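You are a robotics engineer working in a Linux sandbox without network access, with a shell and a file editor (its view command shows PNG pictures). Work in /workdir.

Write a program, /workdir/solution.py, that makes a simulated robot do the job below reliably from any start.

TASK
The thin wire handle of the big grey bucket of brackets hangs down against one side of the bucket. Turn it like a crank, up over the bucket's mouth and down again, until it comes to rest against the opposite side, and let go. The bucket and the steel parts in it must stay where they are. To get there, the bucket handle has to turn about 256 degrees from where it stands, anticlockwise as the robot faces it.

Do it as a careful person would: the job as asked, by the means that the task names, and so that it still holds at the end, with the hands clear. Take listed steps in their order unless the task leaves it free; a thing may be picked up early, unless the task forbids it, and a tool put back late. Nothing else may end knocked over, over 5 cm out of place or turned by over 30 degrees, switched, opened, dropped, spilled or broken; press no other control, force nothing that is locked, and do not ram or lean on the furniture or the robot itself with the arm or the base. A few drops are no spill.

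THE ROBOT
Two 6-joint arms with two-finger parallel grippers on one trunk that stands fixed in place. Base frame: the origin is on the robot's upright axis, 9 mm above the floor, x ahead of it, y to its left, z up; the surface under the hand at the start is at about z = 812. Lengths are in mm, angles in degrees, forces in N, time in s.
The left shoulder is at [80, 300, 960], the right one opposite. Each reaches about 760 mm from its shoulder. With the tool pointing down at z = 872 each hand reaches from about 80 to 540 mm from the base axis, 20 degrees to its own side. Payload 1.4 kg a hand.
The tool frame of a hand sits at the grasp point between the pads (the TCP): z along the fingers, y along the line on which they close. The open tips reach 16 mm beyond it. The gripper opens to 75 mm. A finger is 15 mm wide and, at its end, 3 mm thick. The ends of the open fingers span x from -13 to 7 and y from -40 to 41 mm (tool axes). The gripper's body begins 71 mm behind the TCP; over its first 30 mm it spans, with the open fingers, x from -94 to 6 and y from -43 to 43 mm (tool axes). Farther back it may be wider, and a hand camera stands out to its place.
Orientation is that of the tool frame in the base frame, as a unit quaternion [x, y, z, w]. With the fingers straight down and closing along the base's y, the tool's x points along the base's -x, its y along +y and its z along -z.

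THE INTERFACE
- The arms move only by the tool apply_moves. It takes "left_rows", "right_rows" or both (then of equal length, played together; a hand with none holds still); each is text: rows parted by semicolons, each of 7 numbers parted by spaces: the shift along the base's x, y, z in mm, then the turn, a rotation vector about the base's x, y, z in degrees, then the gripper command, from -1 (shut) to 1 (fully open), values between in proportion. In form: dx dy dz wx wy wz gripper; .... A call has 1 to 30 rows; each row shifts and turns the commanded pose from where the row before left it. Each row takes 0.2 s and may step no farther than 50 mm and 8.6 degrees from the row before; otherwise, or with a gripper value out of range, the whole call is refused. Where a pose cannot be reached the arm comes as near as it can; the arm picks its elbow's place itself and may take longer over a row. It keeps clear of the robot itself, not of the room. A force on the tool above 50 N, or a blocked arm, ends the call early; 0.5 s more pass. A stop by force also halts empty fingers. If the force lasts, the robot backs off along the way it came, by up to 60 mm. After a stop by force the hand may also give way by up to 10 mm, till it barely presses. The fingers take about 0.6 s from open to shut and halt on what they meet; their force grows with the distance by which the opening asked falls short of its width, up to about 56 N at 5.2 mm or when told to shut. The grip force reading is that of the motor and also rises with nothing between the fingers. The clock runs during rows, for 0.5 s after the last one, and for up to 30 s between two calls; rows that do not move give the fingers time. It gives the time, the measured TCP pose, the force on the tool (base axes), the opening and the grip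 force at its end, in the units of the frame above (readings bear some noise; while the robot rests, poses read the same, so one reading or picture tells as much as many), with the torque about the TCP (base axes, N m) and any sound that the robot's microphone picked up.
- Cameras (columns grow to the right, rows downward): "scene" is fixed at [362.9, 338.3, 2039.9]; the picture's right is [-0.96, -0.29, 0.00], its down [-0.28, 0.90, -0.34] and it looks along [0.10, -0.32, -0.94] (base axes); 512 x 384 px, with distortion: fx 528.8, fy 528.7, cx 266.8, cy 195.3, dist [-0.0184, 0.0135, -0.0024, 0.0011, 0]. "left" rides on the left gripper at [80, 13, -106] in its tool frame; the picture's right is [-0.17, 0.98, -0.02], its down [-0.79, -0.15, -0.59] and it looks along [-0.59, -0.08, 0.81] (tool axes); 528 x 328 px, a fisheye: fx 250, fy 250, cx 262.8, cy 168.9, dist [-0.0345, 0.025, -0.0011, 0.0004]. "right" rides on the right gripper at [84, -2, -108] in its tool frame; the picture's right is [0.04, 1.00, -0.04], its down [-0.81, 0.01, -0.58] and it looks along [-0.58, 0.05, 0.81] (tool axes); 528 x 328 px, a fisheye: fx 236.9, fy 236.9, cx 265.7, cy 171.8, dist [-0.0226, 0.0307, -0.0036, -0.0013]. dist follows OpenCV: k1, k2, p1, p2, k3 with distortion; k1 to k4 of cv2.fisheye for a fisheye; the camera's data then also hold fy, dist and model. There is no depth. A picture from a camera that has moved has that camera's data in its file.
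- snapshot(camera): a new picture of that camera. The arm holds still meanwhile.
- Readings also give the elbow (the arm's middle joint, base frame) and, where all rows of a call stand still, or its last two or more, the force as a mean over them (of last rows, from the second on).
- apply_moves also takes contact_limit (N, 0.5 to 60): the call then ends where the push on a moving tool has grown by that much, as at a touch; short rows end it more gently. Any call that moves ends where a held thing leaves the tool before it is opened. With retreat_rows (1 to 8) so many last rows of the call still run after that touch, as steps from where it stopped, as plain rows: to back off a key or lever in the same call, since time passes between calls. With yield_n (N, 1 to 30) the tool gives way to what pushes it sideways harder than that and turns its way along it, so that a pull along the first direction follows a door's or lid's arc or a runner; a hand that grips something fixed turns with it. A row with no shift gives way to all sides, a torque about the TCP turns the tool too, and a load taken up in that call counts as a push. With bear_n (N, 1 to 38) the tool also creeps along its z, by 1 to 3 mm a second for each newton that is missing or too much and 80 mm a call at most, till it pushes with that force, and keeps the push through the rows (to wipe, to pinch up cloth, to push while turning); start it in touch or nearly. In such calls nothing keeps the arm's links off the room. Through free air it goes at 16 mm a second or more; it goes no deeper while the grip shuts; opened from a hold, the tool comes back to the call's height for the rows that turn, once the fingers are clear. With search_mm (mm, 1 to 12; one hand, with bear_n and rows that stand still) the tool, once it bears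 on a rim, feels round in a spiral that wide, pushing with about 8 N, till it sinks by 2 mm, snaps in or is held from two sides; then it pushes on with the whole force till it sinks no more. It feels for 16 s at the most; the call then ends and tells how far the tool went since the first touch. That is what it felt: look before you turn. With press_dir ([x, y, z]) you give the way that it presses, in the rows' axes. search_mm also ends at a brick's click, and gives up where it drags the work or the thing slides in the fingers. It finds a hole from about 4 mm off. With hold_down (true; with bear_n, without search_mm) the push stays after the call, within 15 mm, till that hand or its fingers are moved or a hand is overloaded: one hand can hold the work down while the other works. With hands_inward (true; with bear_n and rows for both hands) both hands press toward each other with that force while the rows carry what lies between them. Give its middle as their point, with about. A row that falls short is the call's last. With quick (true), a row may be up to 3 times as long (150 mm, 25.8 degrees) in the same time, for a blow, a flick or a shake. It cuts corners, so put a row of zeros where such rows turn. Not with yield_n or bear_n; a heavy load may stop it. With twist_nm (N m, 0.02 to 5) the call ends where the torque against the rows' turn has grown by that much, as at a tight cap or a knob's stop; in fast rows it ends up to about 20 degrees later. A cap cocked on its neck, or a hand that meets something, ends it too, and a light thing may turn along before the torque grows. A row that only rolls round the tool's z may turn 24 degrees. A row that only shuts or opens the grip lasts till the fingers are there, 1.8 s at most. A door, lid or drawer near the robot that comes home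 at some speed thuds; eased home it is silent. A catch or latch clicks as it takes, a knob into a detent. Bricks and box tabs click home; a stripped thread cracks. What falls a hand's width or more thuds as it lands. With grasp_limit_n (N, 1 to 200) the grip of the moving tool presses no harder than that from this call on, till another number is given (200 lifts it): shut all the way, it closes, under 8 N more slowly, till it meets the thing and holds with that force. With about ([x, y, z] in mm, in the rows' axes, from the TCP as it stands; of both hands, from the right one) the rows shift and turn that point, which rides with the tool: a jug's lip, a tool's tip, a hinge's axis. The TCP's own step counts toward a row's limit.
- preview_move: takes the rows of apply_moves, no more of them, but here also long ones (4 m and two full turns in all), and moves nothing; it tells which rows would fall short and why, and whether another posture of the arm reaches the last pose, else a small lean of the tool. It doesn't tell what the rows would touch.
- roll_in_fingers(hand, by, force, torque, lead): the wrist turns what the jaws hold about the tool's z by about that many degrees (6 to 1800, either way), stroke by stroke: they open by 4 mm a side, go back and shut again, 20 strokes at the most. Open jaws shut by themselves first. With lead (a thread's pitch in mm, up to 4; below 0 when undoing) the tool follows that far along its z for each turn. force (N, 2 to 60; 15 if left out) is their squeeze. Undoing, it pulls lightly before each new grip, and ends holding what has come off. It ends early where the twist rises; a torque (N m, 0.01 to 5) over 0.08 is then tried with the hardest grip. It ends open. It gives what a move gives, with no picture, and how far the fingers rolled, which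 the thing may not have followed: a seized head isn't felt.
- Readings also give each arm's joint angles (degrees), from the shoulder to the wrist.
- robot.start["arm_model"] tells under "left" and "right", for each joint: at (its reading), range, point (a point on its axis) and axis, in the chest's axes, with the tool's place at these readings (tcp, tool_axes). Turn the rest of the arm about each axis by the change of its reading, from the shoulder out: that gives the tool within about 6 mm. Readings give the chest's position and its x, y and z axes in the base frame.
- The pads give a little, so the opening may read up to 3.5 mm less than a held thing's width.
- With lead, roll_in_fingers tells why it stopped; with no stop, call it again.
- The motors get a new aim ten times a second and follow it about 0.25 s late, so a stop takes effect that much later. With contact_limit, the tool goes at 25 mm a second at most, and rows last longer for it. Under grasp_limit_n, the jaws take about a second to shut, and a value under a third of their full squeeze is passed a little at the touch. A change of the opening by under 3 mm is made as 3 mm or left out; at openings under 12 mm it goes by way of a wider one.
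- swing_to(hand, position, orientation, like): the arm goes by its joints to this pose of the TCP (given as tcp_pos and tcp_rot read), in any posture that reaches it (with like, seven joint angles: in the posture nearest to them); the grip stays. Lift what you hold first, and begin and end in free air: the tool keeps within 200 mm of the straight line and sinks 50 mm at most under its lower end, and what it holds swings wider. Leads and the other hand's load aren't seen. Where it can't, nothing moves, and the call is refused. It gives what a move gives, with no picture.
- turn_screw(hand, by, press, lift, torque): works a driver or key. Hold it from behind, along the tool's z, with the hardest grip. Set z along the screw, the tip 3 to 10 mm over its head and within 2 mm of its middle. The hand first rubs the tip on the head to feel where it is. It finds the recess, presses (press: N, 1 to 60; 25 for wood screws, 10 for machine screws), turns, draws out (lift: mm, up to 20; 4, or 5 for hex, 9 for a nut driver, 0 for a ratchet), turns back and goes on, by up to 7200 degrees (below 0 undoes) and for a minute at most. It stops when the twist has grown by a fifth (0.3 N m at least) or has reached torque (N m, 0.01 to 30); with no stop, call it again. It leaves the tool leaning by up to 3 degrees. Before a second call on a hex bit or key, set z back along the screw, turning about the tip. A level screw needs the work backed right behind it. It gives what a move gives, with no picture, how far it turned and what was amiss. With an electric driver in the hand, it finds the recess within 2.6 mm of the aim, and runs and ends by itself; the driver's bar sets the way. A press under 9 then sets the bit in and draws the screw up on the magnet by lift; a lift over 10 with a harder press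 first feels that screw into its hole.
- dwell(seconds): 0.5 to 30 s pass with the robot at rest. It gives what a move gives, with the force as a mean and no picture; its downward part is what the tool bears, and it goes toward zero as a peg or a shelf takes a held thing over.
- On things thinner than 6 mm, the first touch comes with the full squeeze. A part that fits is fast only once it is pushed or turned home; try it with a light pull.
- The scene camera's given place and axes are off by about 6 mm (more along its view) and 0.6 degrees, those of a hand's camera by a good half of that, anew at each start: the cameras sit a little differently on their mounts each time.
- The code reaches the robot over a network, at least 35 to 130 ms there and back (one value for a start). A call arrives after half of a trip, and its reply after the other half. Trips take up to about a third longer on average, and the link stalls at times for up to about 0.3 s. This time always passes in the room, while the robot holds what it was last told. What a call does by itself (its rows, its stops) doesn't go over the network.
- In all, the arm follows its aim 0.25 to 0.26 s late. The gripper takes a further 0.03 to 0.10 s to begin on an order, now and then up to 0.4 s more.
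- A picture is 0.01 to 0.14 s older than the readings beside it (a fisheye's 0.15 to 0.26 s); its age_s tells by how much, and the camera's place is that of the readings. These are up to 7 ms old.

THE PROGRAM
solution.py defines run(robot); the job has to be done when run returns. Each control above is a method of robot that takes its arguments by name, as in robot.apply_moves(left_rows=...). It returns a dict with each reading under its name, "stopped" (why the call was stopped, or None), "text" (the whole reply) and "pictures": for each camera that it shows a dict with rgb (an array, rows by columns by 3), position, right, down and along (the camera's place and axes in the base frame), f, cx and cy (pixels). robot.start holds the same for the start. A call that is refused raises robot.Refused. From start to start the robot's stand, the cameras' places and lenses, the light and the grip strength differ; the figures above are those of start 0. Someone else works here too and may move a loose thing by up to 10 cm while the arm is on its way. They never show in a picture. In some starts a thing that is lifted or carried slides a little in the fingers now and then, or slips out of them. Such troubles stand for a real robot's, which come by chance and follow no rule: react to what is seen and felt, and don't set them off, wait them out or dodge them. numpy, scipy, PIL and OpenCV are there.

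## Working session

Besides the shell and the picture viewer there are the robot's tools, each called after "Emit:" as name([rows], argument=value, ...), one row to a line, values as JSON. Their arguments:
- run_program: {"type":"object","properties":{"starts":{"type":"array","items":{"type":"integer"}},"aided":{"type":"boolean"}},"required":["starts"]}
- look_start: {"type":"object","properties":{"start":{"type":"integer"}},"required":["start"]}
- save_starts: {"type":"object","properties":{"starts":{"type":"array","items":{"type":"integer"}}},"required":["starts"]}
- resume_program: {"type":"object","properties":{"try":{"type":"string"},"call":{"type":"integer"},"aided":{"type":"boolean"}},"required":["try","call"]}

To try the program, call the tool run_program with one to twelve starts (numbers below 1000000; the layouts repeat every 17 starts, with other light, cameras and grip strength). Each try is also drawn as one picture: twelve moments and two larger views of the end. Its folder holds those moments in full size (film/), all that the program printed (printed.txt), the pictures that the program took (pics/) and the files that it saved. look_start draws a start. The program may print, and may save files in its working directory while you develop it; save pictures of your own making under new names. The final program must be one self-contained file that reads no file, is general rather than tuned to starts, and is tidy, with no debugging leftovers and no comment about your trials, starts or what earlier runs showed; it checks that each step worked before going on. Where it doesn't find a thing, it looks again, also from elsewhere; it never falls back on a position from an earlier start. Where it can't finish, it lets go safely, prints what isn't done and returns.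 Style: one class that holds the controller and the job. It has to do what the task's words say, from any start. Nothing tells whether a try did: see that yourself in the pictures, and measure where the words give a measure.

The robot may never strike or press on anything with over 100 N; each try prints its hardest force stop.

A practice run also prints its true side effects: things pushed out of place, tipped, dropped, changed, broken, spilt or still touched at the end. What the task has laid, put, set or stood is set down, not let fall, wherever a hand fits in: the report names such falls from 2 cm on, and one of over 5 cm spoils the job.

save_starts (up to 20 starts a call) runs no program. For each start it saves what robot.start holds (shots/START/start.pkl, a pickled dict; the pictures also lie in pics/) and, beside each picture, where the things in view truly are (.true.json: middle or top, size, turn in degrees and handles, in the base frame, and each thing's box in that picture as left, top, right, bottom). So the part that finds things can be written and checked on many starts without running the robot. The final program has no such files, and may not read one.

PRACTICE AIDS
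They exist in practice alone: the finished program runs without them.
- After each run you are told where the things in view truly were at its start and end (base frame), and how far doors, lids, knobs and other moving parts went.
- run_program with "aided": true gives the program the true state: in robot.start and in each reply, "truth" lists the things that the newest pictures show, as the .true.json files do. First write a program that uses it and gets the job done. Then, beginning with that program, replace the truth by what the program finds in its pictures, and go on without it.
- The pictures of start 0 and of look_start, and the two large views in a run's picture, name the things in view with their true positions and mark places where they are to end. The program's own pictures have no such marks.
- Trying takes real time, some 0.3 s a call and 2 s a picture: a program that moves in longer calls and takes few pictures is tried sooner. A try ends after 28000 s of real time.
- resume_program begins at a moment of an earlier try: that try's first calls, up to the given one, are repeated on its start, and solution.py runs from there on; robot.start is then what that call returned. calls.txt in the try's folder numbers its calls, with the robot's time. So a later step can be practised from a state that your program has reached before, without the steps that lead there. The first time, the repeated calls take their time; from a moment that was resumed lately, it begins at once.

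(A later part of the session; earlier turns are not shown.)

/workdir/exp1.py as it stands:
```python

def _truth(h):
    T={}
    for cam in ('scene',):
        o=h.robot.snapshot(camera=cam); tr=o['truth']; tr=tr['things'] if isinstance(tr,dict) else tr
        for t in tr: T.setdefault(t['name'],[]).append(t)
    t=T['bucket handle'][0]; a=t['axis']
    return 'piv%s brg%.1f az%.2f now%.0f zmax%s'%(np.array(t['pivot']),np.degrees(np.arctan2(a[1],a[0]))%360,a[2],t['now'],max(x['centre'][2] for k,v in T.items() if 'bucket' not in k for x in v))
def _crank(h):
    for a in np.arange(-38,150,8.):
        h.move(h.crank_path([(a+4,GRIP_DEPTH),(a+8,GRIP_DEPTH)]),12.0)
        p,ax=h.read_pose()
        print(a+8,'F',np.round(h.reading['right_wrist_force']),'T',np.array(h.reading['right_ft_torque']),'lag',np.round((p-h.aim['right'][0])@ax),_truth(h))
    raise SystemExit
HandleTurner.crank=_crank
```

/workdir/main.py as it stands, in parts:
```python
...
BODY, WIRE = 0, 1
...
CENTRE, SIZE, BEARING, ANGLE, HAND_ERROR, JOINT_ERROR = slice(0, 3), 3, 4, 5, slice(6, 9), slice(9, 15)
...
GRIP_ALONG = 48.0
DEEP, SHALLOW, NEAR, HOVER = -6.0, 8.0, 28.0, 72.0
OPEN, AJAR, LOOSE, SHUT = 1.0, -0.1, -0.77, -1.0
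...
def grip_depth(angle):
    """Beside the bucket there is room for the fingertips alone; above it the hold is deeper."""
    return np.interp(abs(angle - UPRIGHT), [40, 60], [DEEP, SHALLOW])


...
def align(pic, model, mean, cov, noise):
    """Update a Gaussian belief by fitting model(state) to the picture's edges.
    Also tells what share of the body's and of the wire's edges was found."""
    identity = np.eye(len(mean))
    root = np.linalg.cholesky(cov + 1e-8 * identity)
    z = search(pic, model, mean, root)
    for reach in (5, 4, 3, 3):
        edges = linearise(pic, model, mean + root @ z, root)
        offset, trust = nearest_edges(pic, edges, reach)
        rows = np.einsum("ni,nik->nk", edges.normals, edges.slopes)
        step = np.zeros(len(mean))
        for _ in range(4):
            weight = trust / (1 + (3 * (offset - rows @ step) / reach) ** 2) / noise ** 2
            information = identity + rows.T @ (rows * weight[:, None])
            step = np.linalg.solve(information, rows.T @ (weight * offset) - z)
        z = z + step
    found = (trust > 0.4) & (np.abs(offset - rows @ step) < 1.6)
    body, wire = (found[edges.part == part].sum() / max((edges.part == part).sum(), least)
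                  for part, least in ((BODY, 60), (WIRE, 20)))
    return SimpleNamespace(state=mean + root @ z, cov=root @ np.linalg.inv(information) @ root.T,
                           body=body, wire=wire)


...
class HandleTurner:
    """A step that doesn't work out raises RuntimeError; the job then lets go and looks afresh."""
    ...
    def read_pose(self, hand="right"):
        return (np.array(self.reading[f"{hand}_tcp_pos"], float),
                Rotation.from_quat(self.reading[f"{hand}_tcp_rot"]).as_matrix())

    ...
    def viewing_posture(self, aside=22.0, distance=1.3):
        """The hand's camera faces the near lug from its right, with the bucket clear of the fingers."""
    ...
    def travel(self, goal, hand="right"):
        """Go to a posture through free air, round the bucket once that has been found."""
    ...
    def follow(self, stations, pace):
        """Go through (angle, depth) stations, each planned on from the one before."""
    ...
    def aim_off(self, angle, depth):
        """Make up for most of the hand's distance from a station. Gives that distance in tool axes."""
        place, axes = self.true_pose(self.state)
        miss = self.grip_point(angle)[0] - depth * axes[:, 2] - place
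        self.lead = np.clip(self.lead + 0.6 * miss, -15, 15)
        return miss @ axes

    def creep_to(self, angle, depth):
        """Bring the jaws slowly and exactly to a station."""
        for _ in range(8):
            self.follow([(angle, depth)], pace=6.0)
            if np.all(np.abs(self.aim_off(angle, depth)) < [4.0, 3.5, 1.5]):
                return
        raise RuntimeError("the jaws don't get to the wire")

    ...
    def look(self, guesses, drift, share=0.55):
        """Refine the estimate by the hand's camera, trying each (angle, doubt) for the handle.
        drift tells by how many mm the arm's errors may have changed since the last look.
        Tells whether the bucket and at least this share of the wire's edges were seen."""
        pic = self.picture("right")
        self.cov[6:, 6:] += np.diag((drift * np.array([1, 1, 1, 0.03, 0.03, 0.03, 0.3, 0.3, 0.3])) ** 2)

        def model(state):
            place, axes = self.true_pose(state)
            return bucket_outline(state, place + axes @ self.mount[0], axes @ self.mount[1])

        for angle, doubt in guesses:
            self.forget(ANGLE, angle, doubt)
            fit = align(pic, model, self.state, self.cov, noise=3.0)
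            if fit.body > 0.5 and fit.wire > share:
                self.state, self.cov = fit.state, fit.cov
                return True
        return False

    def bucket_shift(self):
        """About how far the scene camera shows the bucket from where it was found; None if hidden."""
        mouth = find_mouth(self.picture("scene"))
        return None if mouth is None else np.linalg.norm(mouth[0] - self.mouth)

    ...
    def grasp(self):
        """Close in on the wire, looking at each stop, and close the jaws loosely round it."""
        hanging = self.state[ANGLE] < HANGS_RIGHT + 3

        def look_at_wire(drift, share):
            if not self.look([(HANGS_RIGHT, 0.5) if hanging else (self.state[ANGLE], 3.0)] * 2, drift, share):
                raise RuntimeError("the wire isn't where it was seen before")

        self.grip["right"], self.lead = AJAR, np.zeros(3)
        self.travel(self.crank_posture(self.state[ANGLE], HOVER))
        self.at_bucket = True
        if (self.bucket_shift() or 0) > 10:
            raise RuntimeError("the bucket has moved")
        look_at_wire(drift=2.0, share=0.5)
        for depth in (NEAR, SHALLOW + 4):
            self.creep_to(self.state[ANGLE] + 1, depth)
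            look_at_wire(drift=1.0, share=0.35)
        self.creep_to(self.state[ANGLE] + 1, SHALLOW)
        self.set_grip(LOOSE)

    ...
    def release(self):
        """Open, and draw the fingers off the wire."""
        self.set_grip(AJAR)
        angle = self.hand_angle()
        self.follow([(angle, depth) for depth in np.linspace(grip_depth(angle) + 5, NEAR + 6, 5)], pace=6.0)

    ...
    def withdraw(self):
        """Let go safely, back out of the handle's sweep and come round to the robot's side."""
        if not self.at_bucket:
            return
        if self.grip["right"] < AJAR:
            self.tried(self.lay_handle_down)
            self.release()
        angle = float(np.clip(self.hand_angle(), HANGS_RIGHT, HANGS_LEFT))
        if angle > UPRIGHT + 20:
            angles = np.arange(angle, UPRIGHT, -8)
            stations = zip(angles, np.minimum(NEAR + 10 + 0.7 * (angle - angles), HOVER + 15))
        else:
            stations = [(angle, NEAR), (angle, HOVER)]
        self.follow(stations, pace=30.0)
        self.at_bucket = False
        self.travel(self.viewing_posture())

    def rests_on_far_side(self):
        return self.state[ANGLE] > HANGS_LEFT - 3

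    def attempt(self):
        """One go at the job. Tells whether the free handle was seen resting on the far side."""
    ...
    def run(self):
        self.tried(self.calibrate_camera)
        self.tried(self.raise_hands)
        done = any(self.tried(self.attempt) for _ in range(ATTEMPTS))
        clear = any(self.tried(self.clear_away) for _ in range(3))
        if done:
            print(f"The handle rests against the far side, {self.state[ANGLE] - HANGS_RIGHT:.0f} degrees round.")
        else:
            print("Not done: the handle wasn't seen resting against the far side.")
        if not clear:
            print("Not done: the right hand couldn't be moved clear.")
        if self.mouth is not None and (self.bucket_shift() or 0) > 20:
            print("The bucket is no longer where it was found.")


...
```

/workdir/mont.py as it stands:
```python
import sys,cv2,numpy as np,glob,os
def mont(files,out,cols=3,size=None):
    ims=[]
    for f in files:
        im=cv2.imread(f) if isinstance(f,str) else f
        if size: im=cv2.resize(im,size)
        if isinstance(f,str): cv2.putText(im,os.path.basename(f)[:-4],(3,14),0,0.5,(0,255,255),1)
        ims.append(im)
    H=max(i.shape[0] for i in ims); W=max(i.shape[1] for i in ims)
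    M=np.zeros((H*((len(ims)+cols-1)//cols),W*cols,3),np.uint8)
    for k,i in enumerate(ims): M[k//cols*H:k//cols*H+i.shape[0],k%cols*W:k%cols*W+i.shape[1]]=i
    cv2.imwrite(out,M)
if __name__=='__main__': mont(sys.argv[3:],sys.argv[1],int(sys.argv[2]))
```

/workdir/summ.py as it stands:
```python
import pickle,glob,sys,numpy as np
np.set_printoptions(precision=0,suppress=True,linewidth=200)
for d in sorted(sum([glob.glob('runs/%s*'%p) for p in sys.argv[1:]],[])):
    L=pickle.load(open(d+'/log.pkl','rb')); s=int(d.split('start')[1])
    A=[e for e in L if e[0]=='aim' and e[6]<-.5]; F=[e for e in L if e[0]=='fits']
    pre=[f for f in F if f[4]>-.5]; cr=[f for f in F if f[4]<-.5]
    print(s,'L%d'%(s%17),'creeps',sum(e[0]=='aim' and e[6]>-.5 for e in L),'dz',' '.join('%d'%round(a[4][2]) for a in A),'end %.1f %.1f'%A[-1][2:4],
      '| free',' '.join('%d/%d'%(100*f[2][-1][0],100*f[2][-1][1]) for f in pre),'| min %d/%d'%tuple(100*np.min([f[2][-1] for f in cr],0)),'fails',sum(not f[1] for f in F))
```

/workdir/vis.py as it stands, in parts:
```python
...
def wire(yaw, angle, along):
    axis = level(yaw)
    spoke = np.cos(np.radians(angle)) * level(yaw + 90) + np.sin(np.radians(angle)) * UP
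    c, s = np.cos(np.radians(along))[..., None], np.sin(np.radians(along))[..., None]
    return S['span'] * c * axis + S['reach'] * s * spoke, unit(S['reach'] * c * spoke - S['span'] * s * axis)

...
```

Emit:
run_program(starts=[215,223,221], aided=true)

```text
start 215: the program ran to its end; ended at 193 s after 196 calls; force stops 0; side effects: none; picture: runs/012_start215/film.png
truly, at the start (base frame, mm): bucket handle middle [574.0, -139.0, 969.0], turned to -38.0 degrees (shut -38.0, open 218.0); wide bolt strap middle [533.0, -86.0, 970.0], turned -11.0 degrees; narrow bolt strap middle [525.0, -90.0, 961.0], turned 172.0 degrees; rusty bracket middle [481.0, -34.0, 928.0], turned 103.0 degrees; narrow bolt strap middle [455.0, -37.0, 1001.0], turned 12.0 degrees; scaly bracket middle [459.0, -562.0, 807.0], turned -96.0 degrees; bare bracket middle [516.0, -57.0, 972.0], turned 8.0 degrees; wide bolt strap middle [481.0, 17.0, 986.0], turned 11.0 degrees; bucket middle [523.0, -23.0, 946.0], turned 43.0 degrees; bare bracket middle [529.0, -22.0, 928.0], turned 102.0 degrees; rusty bracket middle [484.0, 7.0, 972.0], turned 11.0 degrees; wide bolt strap middle [526.0, -15.0, 975.0], turned 103.0 degrees; rust-spotted bracket middle [573.0, -570.0, 807.0], turned -99.0 degrees; bare bracket middle [576.0, -8.0, 928.0], turned 104.0 degrees; wire brush middle [363.0, -615.0, 814.0], turned -75.0 degrees; wide bolt strap middle [768.0, -104.0, 798.0], turned -114.0 degrees
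truly, at the end (base frame, mm): bucket handle middle [473.0, 94.0, 969.0], turned to 218.0 degrees (shut -38.0, open 218.0); wire brush middle [363.0, -615.0, 814.0], turned -75.0 degrees; scaly bracket middle [459.0, -562.0, 807.0], turned -96.0 degrees; rust-spotted bracket middle [573.0, -570.0, 807.0], turned -99.0 degrees; spanner middle [353.0, -896.0, 796.0], turned -98.0 degrees
truly, parts that move: bucket handle turns from -38 (shut) to 218 (open) degrees: -38 at the start, -38 to 218 on the way, 218 at the end
slip from 5.9 [17.1, 18.3, 20.0] piv[ 523.  -22. 1068.] brg203.5 az0.00 now-38 zmax1001.0
look False ['0.65 0.35'] [ 531.4  -22.7 
pinch test False
Setback: the wire isn't between the jaws.
slip from 71.5 [14.4, 16.1, 18.3] piv[ 523.  -22. 1068.] brg203.5 az0.00 now-36 zmax1004.0
look False ['0.76 0.30'] [ 531.8  -22.9 
pinch test False
Setback: the wire isn't between the jaws.
slip from 168.8 [19.4, 19.4, 21.8] piv[ 523.  -22. 1068.] brg203.5 az0.00 now218 zmax1003.0
look False ['0.87 0.34'] [ 531.2  -23.5 
pinch test False
Setback: the wire isn't between the jaws.
The handle rests against the far side, 256 degrees round.

start 223: the program ran to its end; ended at 126 s after 137 calls; force stops 0; side effects: none; picture: runs/012_start223/film.png
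truly, at the start (base frame, mm): bucket handle middle [667.0, -96.0, 865.0], turned to -38.0 degrees (shut -38.0, open 218.0); narrow bolt strap middle [551.0, -20.0, 893.0], turned 20.0 degrees; wide bolt strap middle [568.0, 30.0, 880.0], turned 19.0 degrees; scaly bracket middle [616.0, -477.0, 722.0], turned -79.0 degrees; rusty bracket middle [571.0, 21.0, 868.0], turned 19.0 degrees; wide bolt strap middle [625.0, -54.0, 865.0], turned -5.0 degrees; wire brush middle [527.0, -537.0, 727.0], turned -90.0 degrees; narrow bolt strap middle [618.0, -59.0, 857.0], turned 179.0 degrees; rusty bracket middle [574.0, -15.0, 829.0], turned 111.0 degrees; rusty bracket middle [595.0, 34.0, 794.0], turned 22.0 degrees; bare bracket middle [607.0, -31.0, 868.0], turned 16.0 degrees; bare bracket middle [560.0, -24.0, 759.0], turned -69.0 degrees; bare bracket middle [589.0, 49.0, 724.0], turned -161.0 degrees; wide bolt strap middle [610.0, 6.0, 870.0], turned 110.0 degrees; bucket middle [609.0, 0.0, 845.0], turned 51.0 degrees; bare bracket middle [614.0, 1.0, 829.0], turned 110.0 degrees
truly, at the end (base frame, mm): bucket handle middle [572.0, 107.0, 864.0], turned to 218.0 degrees (shut -38.0, open 218.0); wire brush middle [527.0, -537.0, 727.0], turned -90.0 degrees; scaly bracket middle [616.0, -477.0, 722.0], turned -79.0 degrees; brush can middle [523.0, 806.0, 762.0], turned -84.0 degrees
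truly, parts that move: bucket handle turns from -38 (shut) to 218 (open) degrees: -38 at the start, -38 to 218 on the way, 218 at the end
slip from 2.9 [19.5, 19.6, 21.1] piv[609.   0. 952.] brg211.2 az0.00 now-38 zmax893.0
look False ['0.73 0.21'] [610.3   0.7 95
pinch test False
Setback: the wire isn't between the jaws.
slip from 71.8 [21.2, 21.2, 21.2] piv[609.   0. 952.] brg211.2 az0.00 now73 zmax895.0
look False ['0.38 0.54'] [613.1   0.9 95
pinch test False
Setback: the wire isn't between the jaws.
The handle rests against the far side, 256 degrees round.

start 221: the program ran to its end; ended at 155 s after 170 calls; force stops 0; side effects: none; picture: runs/012_start221/film.png
truly, at the start (base frame, mm): bucket handle middle [627.0, -43.0, 994.0], turned to -38.0 degrees (shut -38.0, open 218.0); scaly bracket middle [537.0, -486.0, 827.0], turned -76.0 degrees; rusty bracket middle [553.0, 114.0, 911.0], turned 18.0 degrees; wide bolt strap middle [521.0, 112.0, 1012.0], turned 15.0 degrees; rusty bracket middle [524.0, 102.0, 998.0], turned 15.0 degrees; wire brush middle [437.0, -528.0, 832.0], turned -81.0 degrees; bare bracket middle [508.0, 50.0, 870.0], turned -72.0 degrees; bare bracket middle [557.0, 82.0, 829.0], turned -160.0 degrees; bare bracket middle [554.0, 71.0, 870.0], turned -75.0 degrees; rusty bracket middle [525.0, 59.0, 952.0], turned 107.0 degrees; bucket middle [567.0, 74.0, 971.0], turned 47.0 degrees; bare bracket middle [573.0, 74.0, 952.0], turned 106.0 degrees; rusty bracket middle [603.0, 85.0, 870.0], turned -74.0 degrees; wide bolt strap middle [569.0, 81.0, 1001.0], turned 107.0 degrees; bare bracket middle [621.0, 92.0, 952.0], turned 108.0 degrees; rust-spotted bracket middle [651.0, -475.0, 827.0],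 turned -55.0 degrees
truly, at the end (base frame, mm): bucket handle middle [507.0, 191.0, 994.0], turned to 218.0 degrees (shut -38.0, open 218.0); wire brush middle [437.0, -528.0, 832.0], turned -81.0 degrees; scaly bracket middle [537.0, -486.0, 827.0], turned -76.0 degrees; rust-spotted bracket middle [651.0, -475.0, 827.0], turned -55.0 degrees; spanner middle [451.0, -838.0, 816.0], turned -93.0 degrees; sanding block middle [625.0, -742.0, 828.0], turned -23.0 degrees
truly, parts that move: bucket handle turns from -38 (shut) to 218 (open) degrees: -38 at the start, -38 to 218 on the way, 218 at the end
slip from 4.1 [17.0, 18.9, 19.9] piv[ 567.   74. 1096.] brg207.3 az0.00 now-38 zmax1028.0
look False ['0.70 0.21'] [ 573.6   74.1 
pinch test False
Setback: the wire isn't between the jaws.
slip from 73.1 [17.8, 20.1, 20.0] piv[ 567.   74. 1096.] brg207.3 az0.00 now73 zmax1030.0
look False ['0.32 0.47'] [ 575.    73.9 
pinch test True
slip from 170.9 [16.6, 17.7, 21.1] piv[ 567.   74. 1096.] brg207.3 az0.00 now218 zmax1029.0
look False ['0.77 0.26'] [ 573.3   72.4 
pinch test False
Setback: the wire isn't between the jaws.
The handle rests against the far side, 256 degrees round.
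```

```bash
cd /workdir && grep -v aim_off runs/012_start223/trace.txt | tail -42 | cut -c1-140; ls runs/012_start223/pics/*right.png | tail -6
```

```text
   t84.7 r n4 p[ 552. -104. 1069.] q[ 9. 17. 98. -9. 51. 24.] F[6. 0. 0.] w8.6  
look True ['0.70 0.86'] [613.1   1.1 950.3 296.3 211.3  55.4   0.5  -3.3  -1.5  -0.    0.1   0.5   3.5   1.    0.7]
   t86.7 r n4 p[ 538.  -76. 1087.] q[ 17.  11. 100.  -4.  67.  11.] F[ 4. -0.  2.] w8.6  
look True ['0.79 0.76'] [613.2   1.  950.5 296.3 211.2  71.7   0.2  -3.3  -1.7  -0.    0.1   0.5   3.4   0.9   1. ]
   t89.0 r n5 p[ 526.  -84. 1094.] q[ 17.   8. 102.  -4.  66.  11.] F[4. 2. 1.] w8.6  
   t89.9 r n1 p[ 526.  -85. 1094.] q[ 16.   7. 102.  -4.  66.  11.] F[5. 2. 0.] w8.6  
   t90.9 r n1 p[ 525.  -86. 1095.] q[ 16.   7. 102.  -4.  66.  11.] F[5. 2. 1.] w8.6  
   t91.9 r n1 p[ 525.  -86. 1096.] q[ 16.   7. 102.  -3.  66.  11.] F[5. 3. 1.] w8.6  
   t92.9 r n1 p[ 523.  -86. 1095.] q[ 16.   7. 103.  -3.  66.  11.] F[ 5.  2. -0.] w8.6  
   t94.0 r n1 p[ 523.  -88. 1096.] q[ 16.   6. 103.  -3.  66.  11.] F[4. 0. 1.] w8.6  
   t94.9 r n1 p[ 522.  -88. 1096.] q[ 16.   6. 103.  -3.  66.  11.] F[3. 1. 1.] w8.6  
   t95.9 r n1 p[ 521.  -88. 1096.] q[ 16.   6. 103.  -3.  66.  11.] F[8. 3. 1.] w8.6  
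   t96.8 r n1 p[ 519.  -88. 1096.] q[ 16.   6. 103.  -3.  66.  11.] F[4. 3. 1.] w8.6  
   t97.8 r n1 p[ 519.  -90. 1096.] q[ 16.   6. 104.  -3.  66.  11.] F[5. 2. 1.] w8.6  
   t98.8 r n1 p[ 518.  -90. 1097.] q[ 16.   6. 104.  -3.  66.  11.] F[3. 2. 1.] w8.6  
   t99.7 r n1 p[ 517.  -91. 1097.] q[ 16.   5. 104.  -3.  66.  11.] F[5. 3. 1.] w8.6  
   t100.7 r n1 p[ 516.  -93. 1098.] q[ 16.   5. 104.  -3.  66.  11.] F[4. 2. 0.] w8.6  
   t101.6 r n1 p[ 516.  -92. 1098.] q[ 16.   5. 104.  -3.  66.  11.] F[3. 2. 1.] w8.6  
   t102.6 r n1 p[ 516.  -92. 1098.] q[ 16.   5. 104.  -3.  66.  11.] F[4. 1. 1.] w8.6  
   t104.7 r n6 p[ 517.  -53. 1104.] q[ 28.   6. 101.  -2.  87.  -2.] F[ 0. -3.  4.] w8.6  
look True ['0.55 0.48'] [613.2   1.  950.4 296.2 211.2  86.   -0.   -3.4  -1.5  -0.    0.1   0.4   3.6   0.9   0.9]
   t106.7 r n4 p[ 498.  -22. 1098.] q[ 39.   7. 102.  -4. 107. -15.] F[-6. -5.  2.] w8.6  
look True ['0.54 0.56'] [613.1   0.9 950.4 296.1 211.2 101.2  -0.4  -3.4  -1.3  -0.    0.1   0.4   3.6   0.9   0.7]
   t108.7 r n4 p[ 482.   11. 1081.] q[ 48.  13. 102. -11. 123. -28.] F[-7. -4.  3.] w8.6  
look False ['0.38 0.54'] [613.1   0.9 950.4 296.1 211.2 118.5  -0.4  -3.4  -1.3  -0.    0.1   0.4   3.6   0.9   0.7]
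feels_wire_in_jaws
   t110.8 r n4 p[ 482.   12. 1082.] q[ 48.  13. 102. -12. 123. -28.] F[-5. -3.  4.] w0.0  
   t112.5 r n4 p[ 482.   13. 1082.] q[ 48.  13. 102. -12. 123. -28.] F[-6. -4.  3.] w10.0  
   t114.1 r n4 p[ 482.   14. 1082.] q[ 48.  13. 102. -12. 123. -28.] F[-7. -4.  3.] w34.0  
withdraw
   t116.5 r n8 p[ 468.  -59. 1105.] q[ 32.  -4. 111.  -2.  93.  -6.] F[3. 3. 3.] w34.0  
   t118.6 r n7 p[ 452. -178.  993.] q[  5.   1. 115.  18.  49. -38.] F[2. 2. 0.] w34.0  
survey
find_bucket
find_bucket True [] [637.5  10.2 942.3 295.6 211.2 -38.    0.    0.    0.    0.    0.    0.    0.    0.    0. ]
   t120.5 r n2 p[ 478. -174.  967.] q[  5.  10. 109.  20.  49. -37.] F[-4. -1. -1.] w75.0  
look True ['0.74 0.16', '0.76 0.75'] [632.6  14.7 952.3 292.7 213.1 218.1   0.2  -0.2  -0.   -0.1   0.1   0.1   3.3   0.7   1. ]
clear_away
withdraw
   t126.1 r n18 p[ 311. -522. 1020.] q[-38.  14.  78.  78.  90. -30.] F[-4.  4. -4.] w75.0  
bucket_shift
bucket_shift 0.0 [] [632.6  14.7 952.3 292.7 213.1 218.1   0.2  -0.2  -0.   -0.1   0.1   0.1   3.3   0.7   1. ]
runs/012_start223/pics/097_right.png
runs/012_start223/pics/100_right.png
runs/012_start223/pics/134_right.png
runs/012_start223/pics/136_right.png
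runs/012_start223/pics/139_right.png
runs/012_start223/pics/148_right.png
```

```bash
cd /workdir && grep -h "^bucket_shift [0-9N]" runs/00[78]*/trace.txt runs/01[12]*/trace.txt | awk '{print $2}' | sort | uniq -c; python - <<'E'
s=open('main.py').read()
def rep(a,b):
    global s
    assert s.count(a)==1,(s.count(a),a)
    s=s.replace(a,b)
rep('= -6.0, 8.0, 28.0, 72.0','= -4.0, 10.5, 30.0, 72.0')
rep('''        for _ in range(8):
            self.follow([(angle, depth)], pace=6.0)
            if np.all(np.abs(self.aim_off(angle, depth)) < [4.0, 3.5, 1.5]):''','''        for slack in np.linspace(1, 2, 8):
            self.follow([(angle, depth)], pace=6.0)
            if np.all(np.abs(self.aim_off(angle, depth)) < slack * np.array([4.0, 3.0, 1.5])):''')
rep('(self.bucket_shift() or 0) > 10:','self.bucket_shift() > 15:')
rep('''from where it was found; None if hidden."""''','''from where it was last found; 0 if hidden."""''')
rep('return None if mouth is None else np.linalg','return 0.0 if mouth is None else np.linalg')
rep('''        self.travel(self.viewing_posture())

''','''        self.travel(self.viewing_posture())
        shift = self.bucket_shift()
        if shift > 15:
            print(f"The bucket stands about {shift:.0f} mm from where it was found.")

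''')
rep('''        if self.mouth is not None and (self.bucket_shift() or 0) > 20:
            print("The bucket is no longer where it was found.")
''','')
open('main.py','w').write(s)
s=open('exp1.py').read()
s=s[:s.index('def _crank')]+'''
_EV=['moved','stop','drop']; _lw=HandleTurner.lead_wire; _gr=HandleTurner.grasp
def _grasp(h):
    if _EV[:1]==['moved']:
        _EV.pop(0); d=np.array([-40,-45,0.]); h.state[:3]+=d; h.mouth=h.mouth+d
    print('grasp at %.1f'%h.state[5],_truth(h)); _gr(h)
def _lead(h,start,end,pace):
    if _EV[:1]==['stop'] and start>35:
        _EV.pop(0); h.aim['right']=h.read_pose(); raise RuntimeError('fake stop')
    if _EV[:1]==['drop'] and start>80:
        _EV.pop(0); _lw(h,start,91,pace); h.release(); print(_truth(h)); raise RuntimeError('fake release')
    _lw(h,start,end,pace)
HandleTurner.lead_wire=_lead; HandleTurner.grasp=_grasp
'''
open('exp4.py','w').write(s)
E
cat main.py debug.py exp4.py > solution.py
```

```text
     45 0.0
      1 4.0
```

Emit:
run_program(starts=[224,226], aided=true)

```text
start 224: the program ran to its end; ended at 164 s after 140 calls; force stops 0; side effects: none; picture: runs/013_start224/film.png
truly, at the start (base frame, mm): bucket handle middle [714.0, -102.0, 960.0], turned to -38.0 degrees (shut -38.0, open 218.0); wire brush middle [518.0, -573.0, 805.0], turned -99.0 degrees; wide bolt strap middle [615.0, 49.0, 977.0], turned 14.0 degrees; scaly bracket middle [617.0, -540.0, 800.0], turned -102.0 degrees; rusty bracket middle [617.0, 39.0, 964.0], turned 14.0 degrees; bare bracket middle [601.0, -11.0, 841.0], turned -74.0 degrees; narrow bolt strap middle [591.0, -6.0, 992.0], turned 15.0 degrees; wide bolt strap middle [670.0, -51.0, 961.0], turned -10.0 degrees; rusty bracket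 middle [617.0, -2.0, 920.0], turned 106.0 degrees; bare bracket middle [672.0, -43.0, 881.0], turned 13.0 degrees; narrow bolt strap middle [663.0, -56.0, 952.0], turned 174.0 degrees; bare bracket middle [653.0, -23.0, 964.0], turned 11.0 degrees; bare bracket middle [646.0, 9.0, 841.0], turned -76.0 degrees; rusty bracket middle [665.0, -26.0, 802.0], turned -165.0 degrees; bucket middle [658.0, 11.0, 938.0], turned 46.0 degrees; bare bracket middle [664.0, 11.0, 920.0], turned 105.0 degrees
truly, at the end (base frame, mm): bucket handle middle [658.0, 11.0, 1219.0], turned to 89.8 degrees (shut -38.0, open 218.0); wire brush middle [518.0, -573.0, 805.0], turned -99.0 degrees; scaly bracket middle [617.0, -540.0, 800.0], turned -102.0 degrees
truly, parts that move: bucket handle turns from -38 (shut) to 218 (open) degrees: -38 at the start, -38 to 89.8 on the way, 89.8 at the end
grasp at -38.0 piv[ 658.   11. 1059.] brg206.1 az0.00 now-38 zmax992.0
Setback: the bucket has moved.
The bucket stands about 60 mm from where it was found.
grasp at -38.1 piv[ 658.   11. 1059.] brg206.1 az0.00 now-38 zmax992.0
look False ['0.44 0.50'] [ 666.1   11.3 
pinch test True
Setback: fake stop.
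grasp at -38.0 piv[ 658.   11. 1059.] brg206.1 az0.00 now-38 zmax993.0
piv[ 658.   11. 1059.] brg206.1 az0.00 now90 zmax994.0
Setback: fake release.
look False ['0.76 0.13', '0.55 0.19'] [ 
grasp at 89.5 piv[ 658.   11. 1059.] brg206.1 az0.00 now90 zmax994.0
look False ['0.25 0.82', '0.23 0.84'] [ 
Setback: the wire isn't where it was seen before.
look False ['0.81 0.12', '0.70 0.03'] [ 
grasp at 89.6 piv[ 658.   11. 1059.] brg206.1 az0.00 now90 zmax994.0
look False ['0.25 0.84', '0.25 0.84'] [ 
Setback: the wire isn't where it was seen before.
look False ['0.75 0.11', '0.58 0.14'] [ 
grasp at 89.7 piv[ 658.   11. 1059.] brg206.1 az0.00 now90 zmax994.0
look False ['0.23 0.89', '0.23 0.89'] [ 
Setback: the wire isn't where it was seen before.
Not done: the handle wasn't seen resting against the far side.

start 226: the program ran to its end; ended at 167 s after 139 calls; force stops 0; side effects: none; picture: runs/013_start226/film.png
truly, at the start (base frame, mm): bucket handle middle [669.0, -116.0, 892.0], turned to -38.0 degrees (shut -38.0, open 218.0); narrow bolt strap middle [556.0, -28.0, 921.0], turned 15.0 degrees; scaly bracket middle [587.0, -505.0, 743.0], turned -93.0 degrees; wide bolt strap middle [629.0, -69.0, 892.0], turned -9.0 degrees; wide bolt strap middle [577.0, 23.0, 907.0], turned 14.0 degrees; narrow bolt strap middle [622.0, -74.0, 884.0], turned 174.0 degrees; rusty bracket middle [580.0, -24.0, 854.0], turned 106.0 degrees; bare bracket middle [564.0, -32.0, 781.0], turned -73.0 degrees; bare bracket middle [613.0, -43.0, 895.0], turned 11.0 degrees; rusty bracket middle [580.0, 14.0, 895.0], turned 14.0 degrees; wire brush middle [489.0, -565.0, 749.0], turned -65.0 degrees; rusty bracket middle [605.0, 25.0, 818.0], turned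 17.0 degrees; bare bracket middle [601.0, 41.0, 745.0], turned -166.0 degrees; bucket middle [617.0, -12.0, 871.0], turned 46.0 degrees; bare bracket middle [623.0, -11.0, 854.0], turned 105.0 degrees; rusty bracket middle [624.0, -46.0, 745.0], turned -165.0 degrees
truly, at the end (base frame, mm): bucket handle middle [566.0, 93.0, 892.0], turned to 218.0 degrees (shut -38.0, open 218.0); wire brush middle [489.0, -565.0, 749.0], turned -65.0 degrees; scaly bracket middle [587.0, -505.0, 743.0], turned -93.0 degrees
truly, parts that move: bucket handle turns from -38 (shut) to 218 (open) degrees: -38 at the start, -38 to 218 on the way, 218 at the end
grasp at -37.9 piv[617. -12. 983.] brg206.1 az0.00 now-38 zmax921.0
Setback: the bucket has moved.
The bucket stands about 60 mm from where it was found.
grasp at -37.9 piv[617. -12. 983.] brg206.1 az0.00 now-38 zmax921.0
Setback: fake stop.
grasp at -38.0 piv[617. -12. 983.] brg206.1 az0.00 now-38 zmax922.0
piv[617. -11. 983.] brg206.1 az0.00 now90 zmax922.0
Setback: fake release.
look False ['0.77 0.12', '0.65 0.08'] [6
grasp at 91.2 piv[617. -11. 983.] brg206.1 az0.00 now90 zmax922.0
The handle rests against the far side, 256 degrees round.
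```

```bash
cd /workdir && python - <<'E'
s=open('main.py').read()
def rep(a,b):
    global s
    assert s.count(a)==1,(s.count(a),a)
    s=s.replace(a,b)
rep('''    body, wire = (found[edges.part == part].sum() / max((edges.part == part).sum(), least)
                  for part, least in ((BODY, 60), (WIRE, 20)))
    return SimpleNamespace(state=mean + root @ z, cov=root @ np.linalg.inv(information) @ root.T,
                           body=body, wire=wire)
''','''    body, wire = (found[edges.part == part] for part in (BODY, WIRE))
    return SimpleNamespace(state=mean + root @ z, cov=root @ np.linalg.inv(information) @ root.T,
                           body=body.sum() / max(len(body), 20), wire=wire.sum() / max(len(wire), 20),
                           body_in_view=len(body) > 60)
''')
rep('''        Tells whether the bucket and at least this share of the wire's edges were seen."""''','''        Tells whether this share of the wire's edges was found, and the bucket if it is in view."""''')
rep('if fit.body > 0.5 and fit.wire > share:','if fit.wire > share and (fit.body > 0.5 or not fit.body_in_view):')
rep('''        self.creep_to(self.state[ANGLE] + 1, SHALLOW)
''','''        self.creep_to(self.state[ANGLE] + 1, grip_depth(self.state[ANGLE]))
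''')
open('main.py','w').write(s)
E
sed -i "s/_EV=\['moved','stop','drop'\]/_EV=['drop']/" exp4.py; cat main.py debug.py exp4.py > solution.py; export OMP_NUM_THREADS=1; grep -n "^look" runs/013_start224/trace.txt | cat -n | grep False | cut -c1-100; python rep.py runs/013_start224 10 29 30 31
```

```text
     6	44:look False ['0.44 0.50'] [ 666.1   11.3 1052.1  334.9  206.7  -28.6   -0.5   -0.8   -1.7  
    34	165:look False ['0.76 0.13', '0.55 0.19'] [ 667.9   14.9 1060.5  332.7  205.6  218.     0.   
    36	172:look False ['0.25 0.82', '0.23 0.84'] [ 659.5   14.3 1058.4  332.7  206.8   89.5    0.8  
    37	182:look False ['0.81 0.12', '0.70 0.03'] [ 667.9   14.9 1060.5  332.7  206.8  218.     0.   
    39	189:look False ['0.25 0.84', '0.25 0.84'] [ 659.1   14.9 1058.5  332.5  207.2   89.6    0.8  
    40	199:look False ['0.75 0.11', '0.58 0.14'] [ 667.9   14.9 1060.5  332.7  207.2  218.     0.   
    42	206:look False ['0.23 0.89', '0.23 0.89'] [ 659.1   14.9 1058.8  332.5  207.    89.7    0.8  
```

View /workdir/m.png

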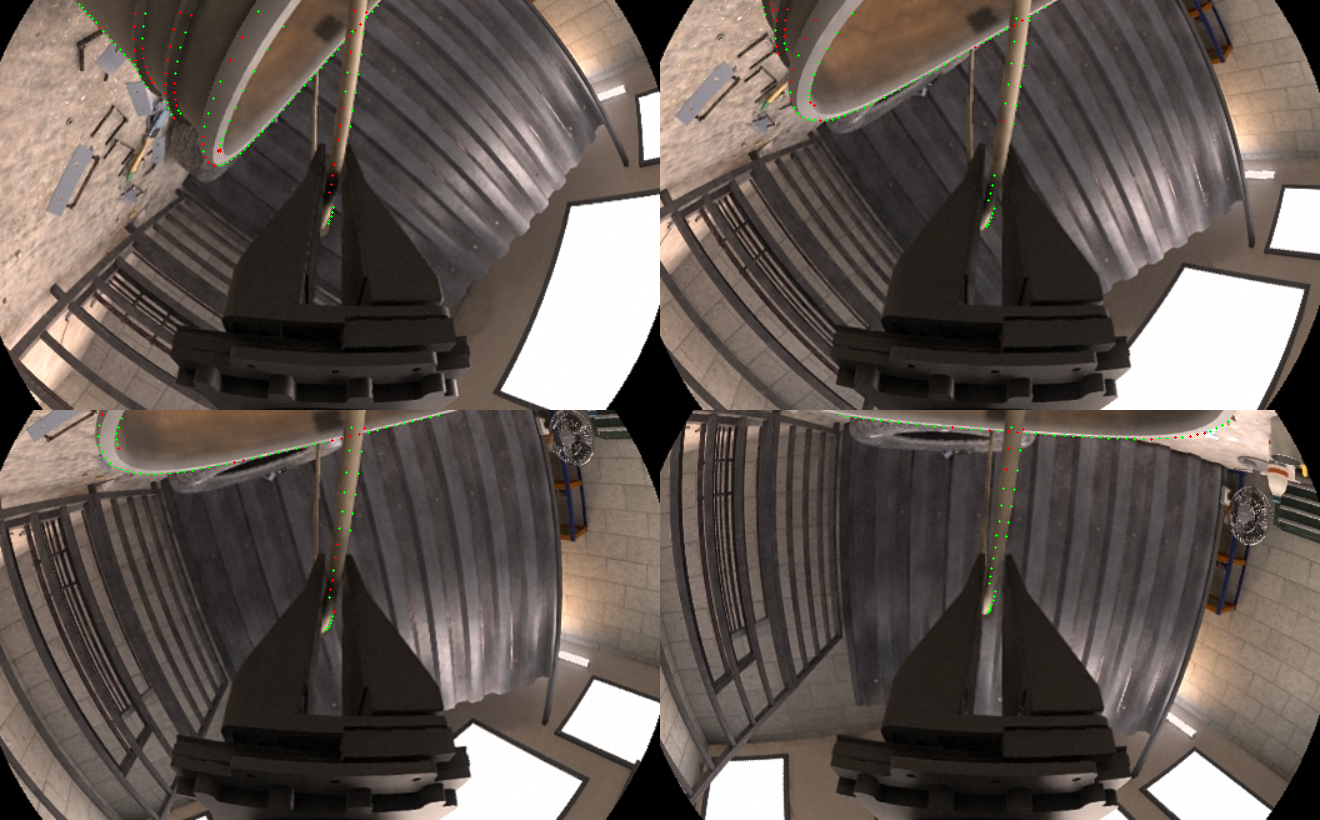

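Emit:
run_program(starts=[224,238], aided=true)

```text
start 224: the program ran to its end; ended at 112 s after 96 calls; force stops 0; side effects: none; picture: runs/014_start224/film.png
truly, at the start (base frame, mm): bucket handle middle [714.0, -102.0, 960.0], turned to -38.0 degrees (shut -38.0, open 218.0); wire brush middle [518.0, -573.0, 805.0], turned -99.0 degrees; wide bolt strap middle [615.0, 49.0, 977.0], turned 14.0 degrees; scaly bracket middle [617.0, -540.0, 800.0], turned -102.0 degrees; rusty bracket middle [617.0, 39.0, 964.0], turned 14.0 degrees; bare bracket middle [601.0, -11.0, 841.0], turned -74.0 degrees; narrow bolt strap middle [591.0, -6.0, 992.0], turned 15.0 degrees; wide bolt strap middle [670.0, -51.0, 961.0], turned -10.0 degrees; rusty bracket middle [617.0, -2.0, 920.0], turned 106.0 degrees; bare bracket middle [672.0, -43.0, 881.0], turned 13.0 degrees; narrow bolt strap middle [663.0, -56.0, 952.0], turned 174.0 degrees; bare bracket middle [653.0, -23.0, 964.0], turned 11.0 degrees; bare bracket middle [646.0, 9.0, 841.0], turned -76.0 degrees; rusty bracket middle [665.0, -26.0, 802.0], turned -165.0 degrees; bucket middle [658.0, 11.0, 938.0], turned 46.0 degrees; bare bracket middle [664.0, 11.0, 920.0], turned 105.0 degrees
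truly, at the end (base frame, mm): bucket handle middle [603.0, 125.0, 960.0], turned to 218.0 degrees (shut -38.0, open 218.0); wire brush middle [518.0, -573.0, 805.0], turned -99.0 degrees; scaly bracket middle [617.0, -540.0, 800.0], turned -102.0 degrees
truly, parts that move: bucket handle turns from -38 (shut) to 218 (open) degrees: -38 at the start, -38 to 218 on the way, 218 at the end
grasp at -38.0 piv[ 658.   11. 1059.] brg206.1 az0.00 now-38 zmax992.0
piv[ 658.   11. 1059.] brg206.1 az0.00 now-38 zmax993.0
Setback: fake release.
grasp at -37.9 piv[ 658.   11. 1059.] brg206.1 az0.00 now-38 zmax993.0
The handle rests against the far side, 256 degrees round.

start 238: the program ran to its end; ended at 98 s after 80 calls; force stops 0; side effects: none; picture: runs/014_start238/film.png
truly, at the start (base frame, mm): bucket handle middle [627.0, -43.0, 994.0], turned to -38.0 degrees (shut -38.0, open 218.0); scaly bracket middle [537.0, -486.0, 827.0], turned -76.0 degrees; wide bolt strap middle [521.0, 112.0, 1012.0], turned 15.0 degrees; rusty bracket middle [524.0, 102.0, 998.0], turned 15.0 degrees; wire brush middle [437.0, -528.0, 832.0], turned -81.0 degrees; bare bracket middle [508.0, 50.0, 870.0], turned -72.0 degrees; bare bracket middle [554.0, 71.0, 870.0], turned -75.0 degrees; rusty bracket middle [525.0, 59.0, 952.0], turned 107.0 degrees; bucket middle [567.0, 74.0, 971.0], turned 47.0 degrees; bare bracket middle [573.0, 74.0, 952.0], turned 106.0 degrees; rusty bracket middle [603.0, 85.0, 870.0], turned -74.0 degrees; wide bolt strap middle [569.0, 81.0, 1001.0], turned 107.0 degrees; bare bracket middle [621.0, 92.0, 952.0], turned 108.0 degrees; rust-spotted bracket middle [651.0, -475.0, 827.0], turned -55.0 degrees;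 narrow bolt strap middle [498.0, 54.0, 1027.0], turned 16.0 degrees; rusty bracket middle [576.0, 35.0, 829.0], turned -164.0 degrees
truly, at the end (base frame, mm): bucket handle middle [507.0, 191.0, 994.0], turned to 218.0 degrees (shut -38.0, open 218.0); wire brush middle [437.0, -528.0, 832.0], turned -81.0 degrees; scaly bracket middle [537.0, -486.0, 827.0], turned -76.0 degrees; rust-spotted bracket middle [651.0, -475.0, 827.0], turned -55.0 degrees; spanner middle [451.0, -838.0, 816.0], turned -93.0 degrees; sanding block middle [625.0, -742.0, 828.0], turned -23.0 degrees
truly, parts that move: bucket handle turns from -38 (shut) to 218 (open) degrees: -38 at the start, -38 to 218 on the way, 218 at the end
grasp at -37.9 piv[ 567.   74. 1096.] brg207.3 az0.00 now-38 zmax1027.0
piv[ 567.   74. 1096.] brg207.3 az0.00 now90 zmax1028.0
Setback: fake release.
look False ['0.78 0.16', '0.73 0.16'] [ 
grasp at 91.0 piv[ 567.   74. 1096.] brg207.3 az0.00 now90 zmax1028.0
The handle rests against the far side, 256 degrees round.
```

```bash
cd /workdir && export OMP_NUM_THREADS=1; python summ.py 012 013 014 | sed 's/dz .* end/end/'; python rep.py runs/013_start224 1 3 4 5
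```

```text
215 L11 creeps 12 end 182.7 182.4 | free 81/97 75/78 67/75 67/55 74/94 78/88 65/80 68/60 71/98 79/80 75/73 62/51 77/80 | min 53/30 fails 3
221 L0 creeps 8 end 182.7 182.6 | free 75/96 85/85 66/85 66/78 68/97 80/82 70/78 72/73 75/77 | min 32/20 fails 3
223 L2 creeps 9 end 101.6 101.2 | free 79/90 80/88 84/88 77/90 77/98 81/85 85/88 81/91 75/74 | min 37/21 fails 2
224 L3 creeps 11 end 89.4 89.5 | free 73/94 76/96 81/96 64/64 63/62 82/96 79/96 62/57 71/66 54/19 78/91 23/84 69/3 78/89 25/84 58/13 76/87 23/88 | min 44/48 fails 7
226 L5 creeps 16 end 217.6 217.7 | free 75/100 76/97 80/92 71/92 79/91 77/97 80/95 69/91 62/87 64/8 58/89 70/70 64/60 72/64 86/92 | min 61/52 fails 1
224 L3 creeps 8 end 218.7 217.8 | free 71/97 84/69 65/60 64/60 72/97 86/88 70/70 64/64 74/84 | min 50/36 fails 0
238 L0 creeps 8 end 217.7 217.5 | free 78/98 83/89 74/77 70/69 72/15 78/93 89/94 80/78 77/88 67/92 | min 59/59 fails 1
```

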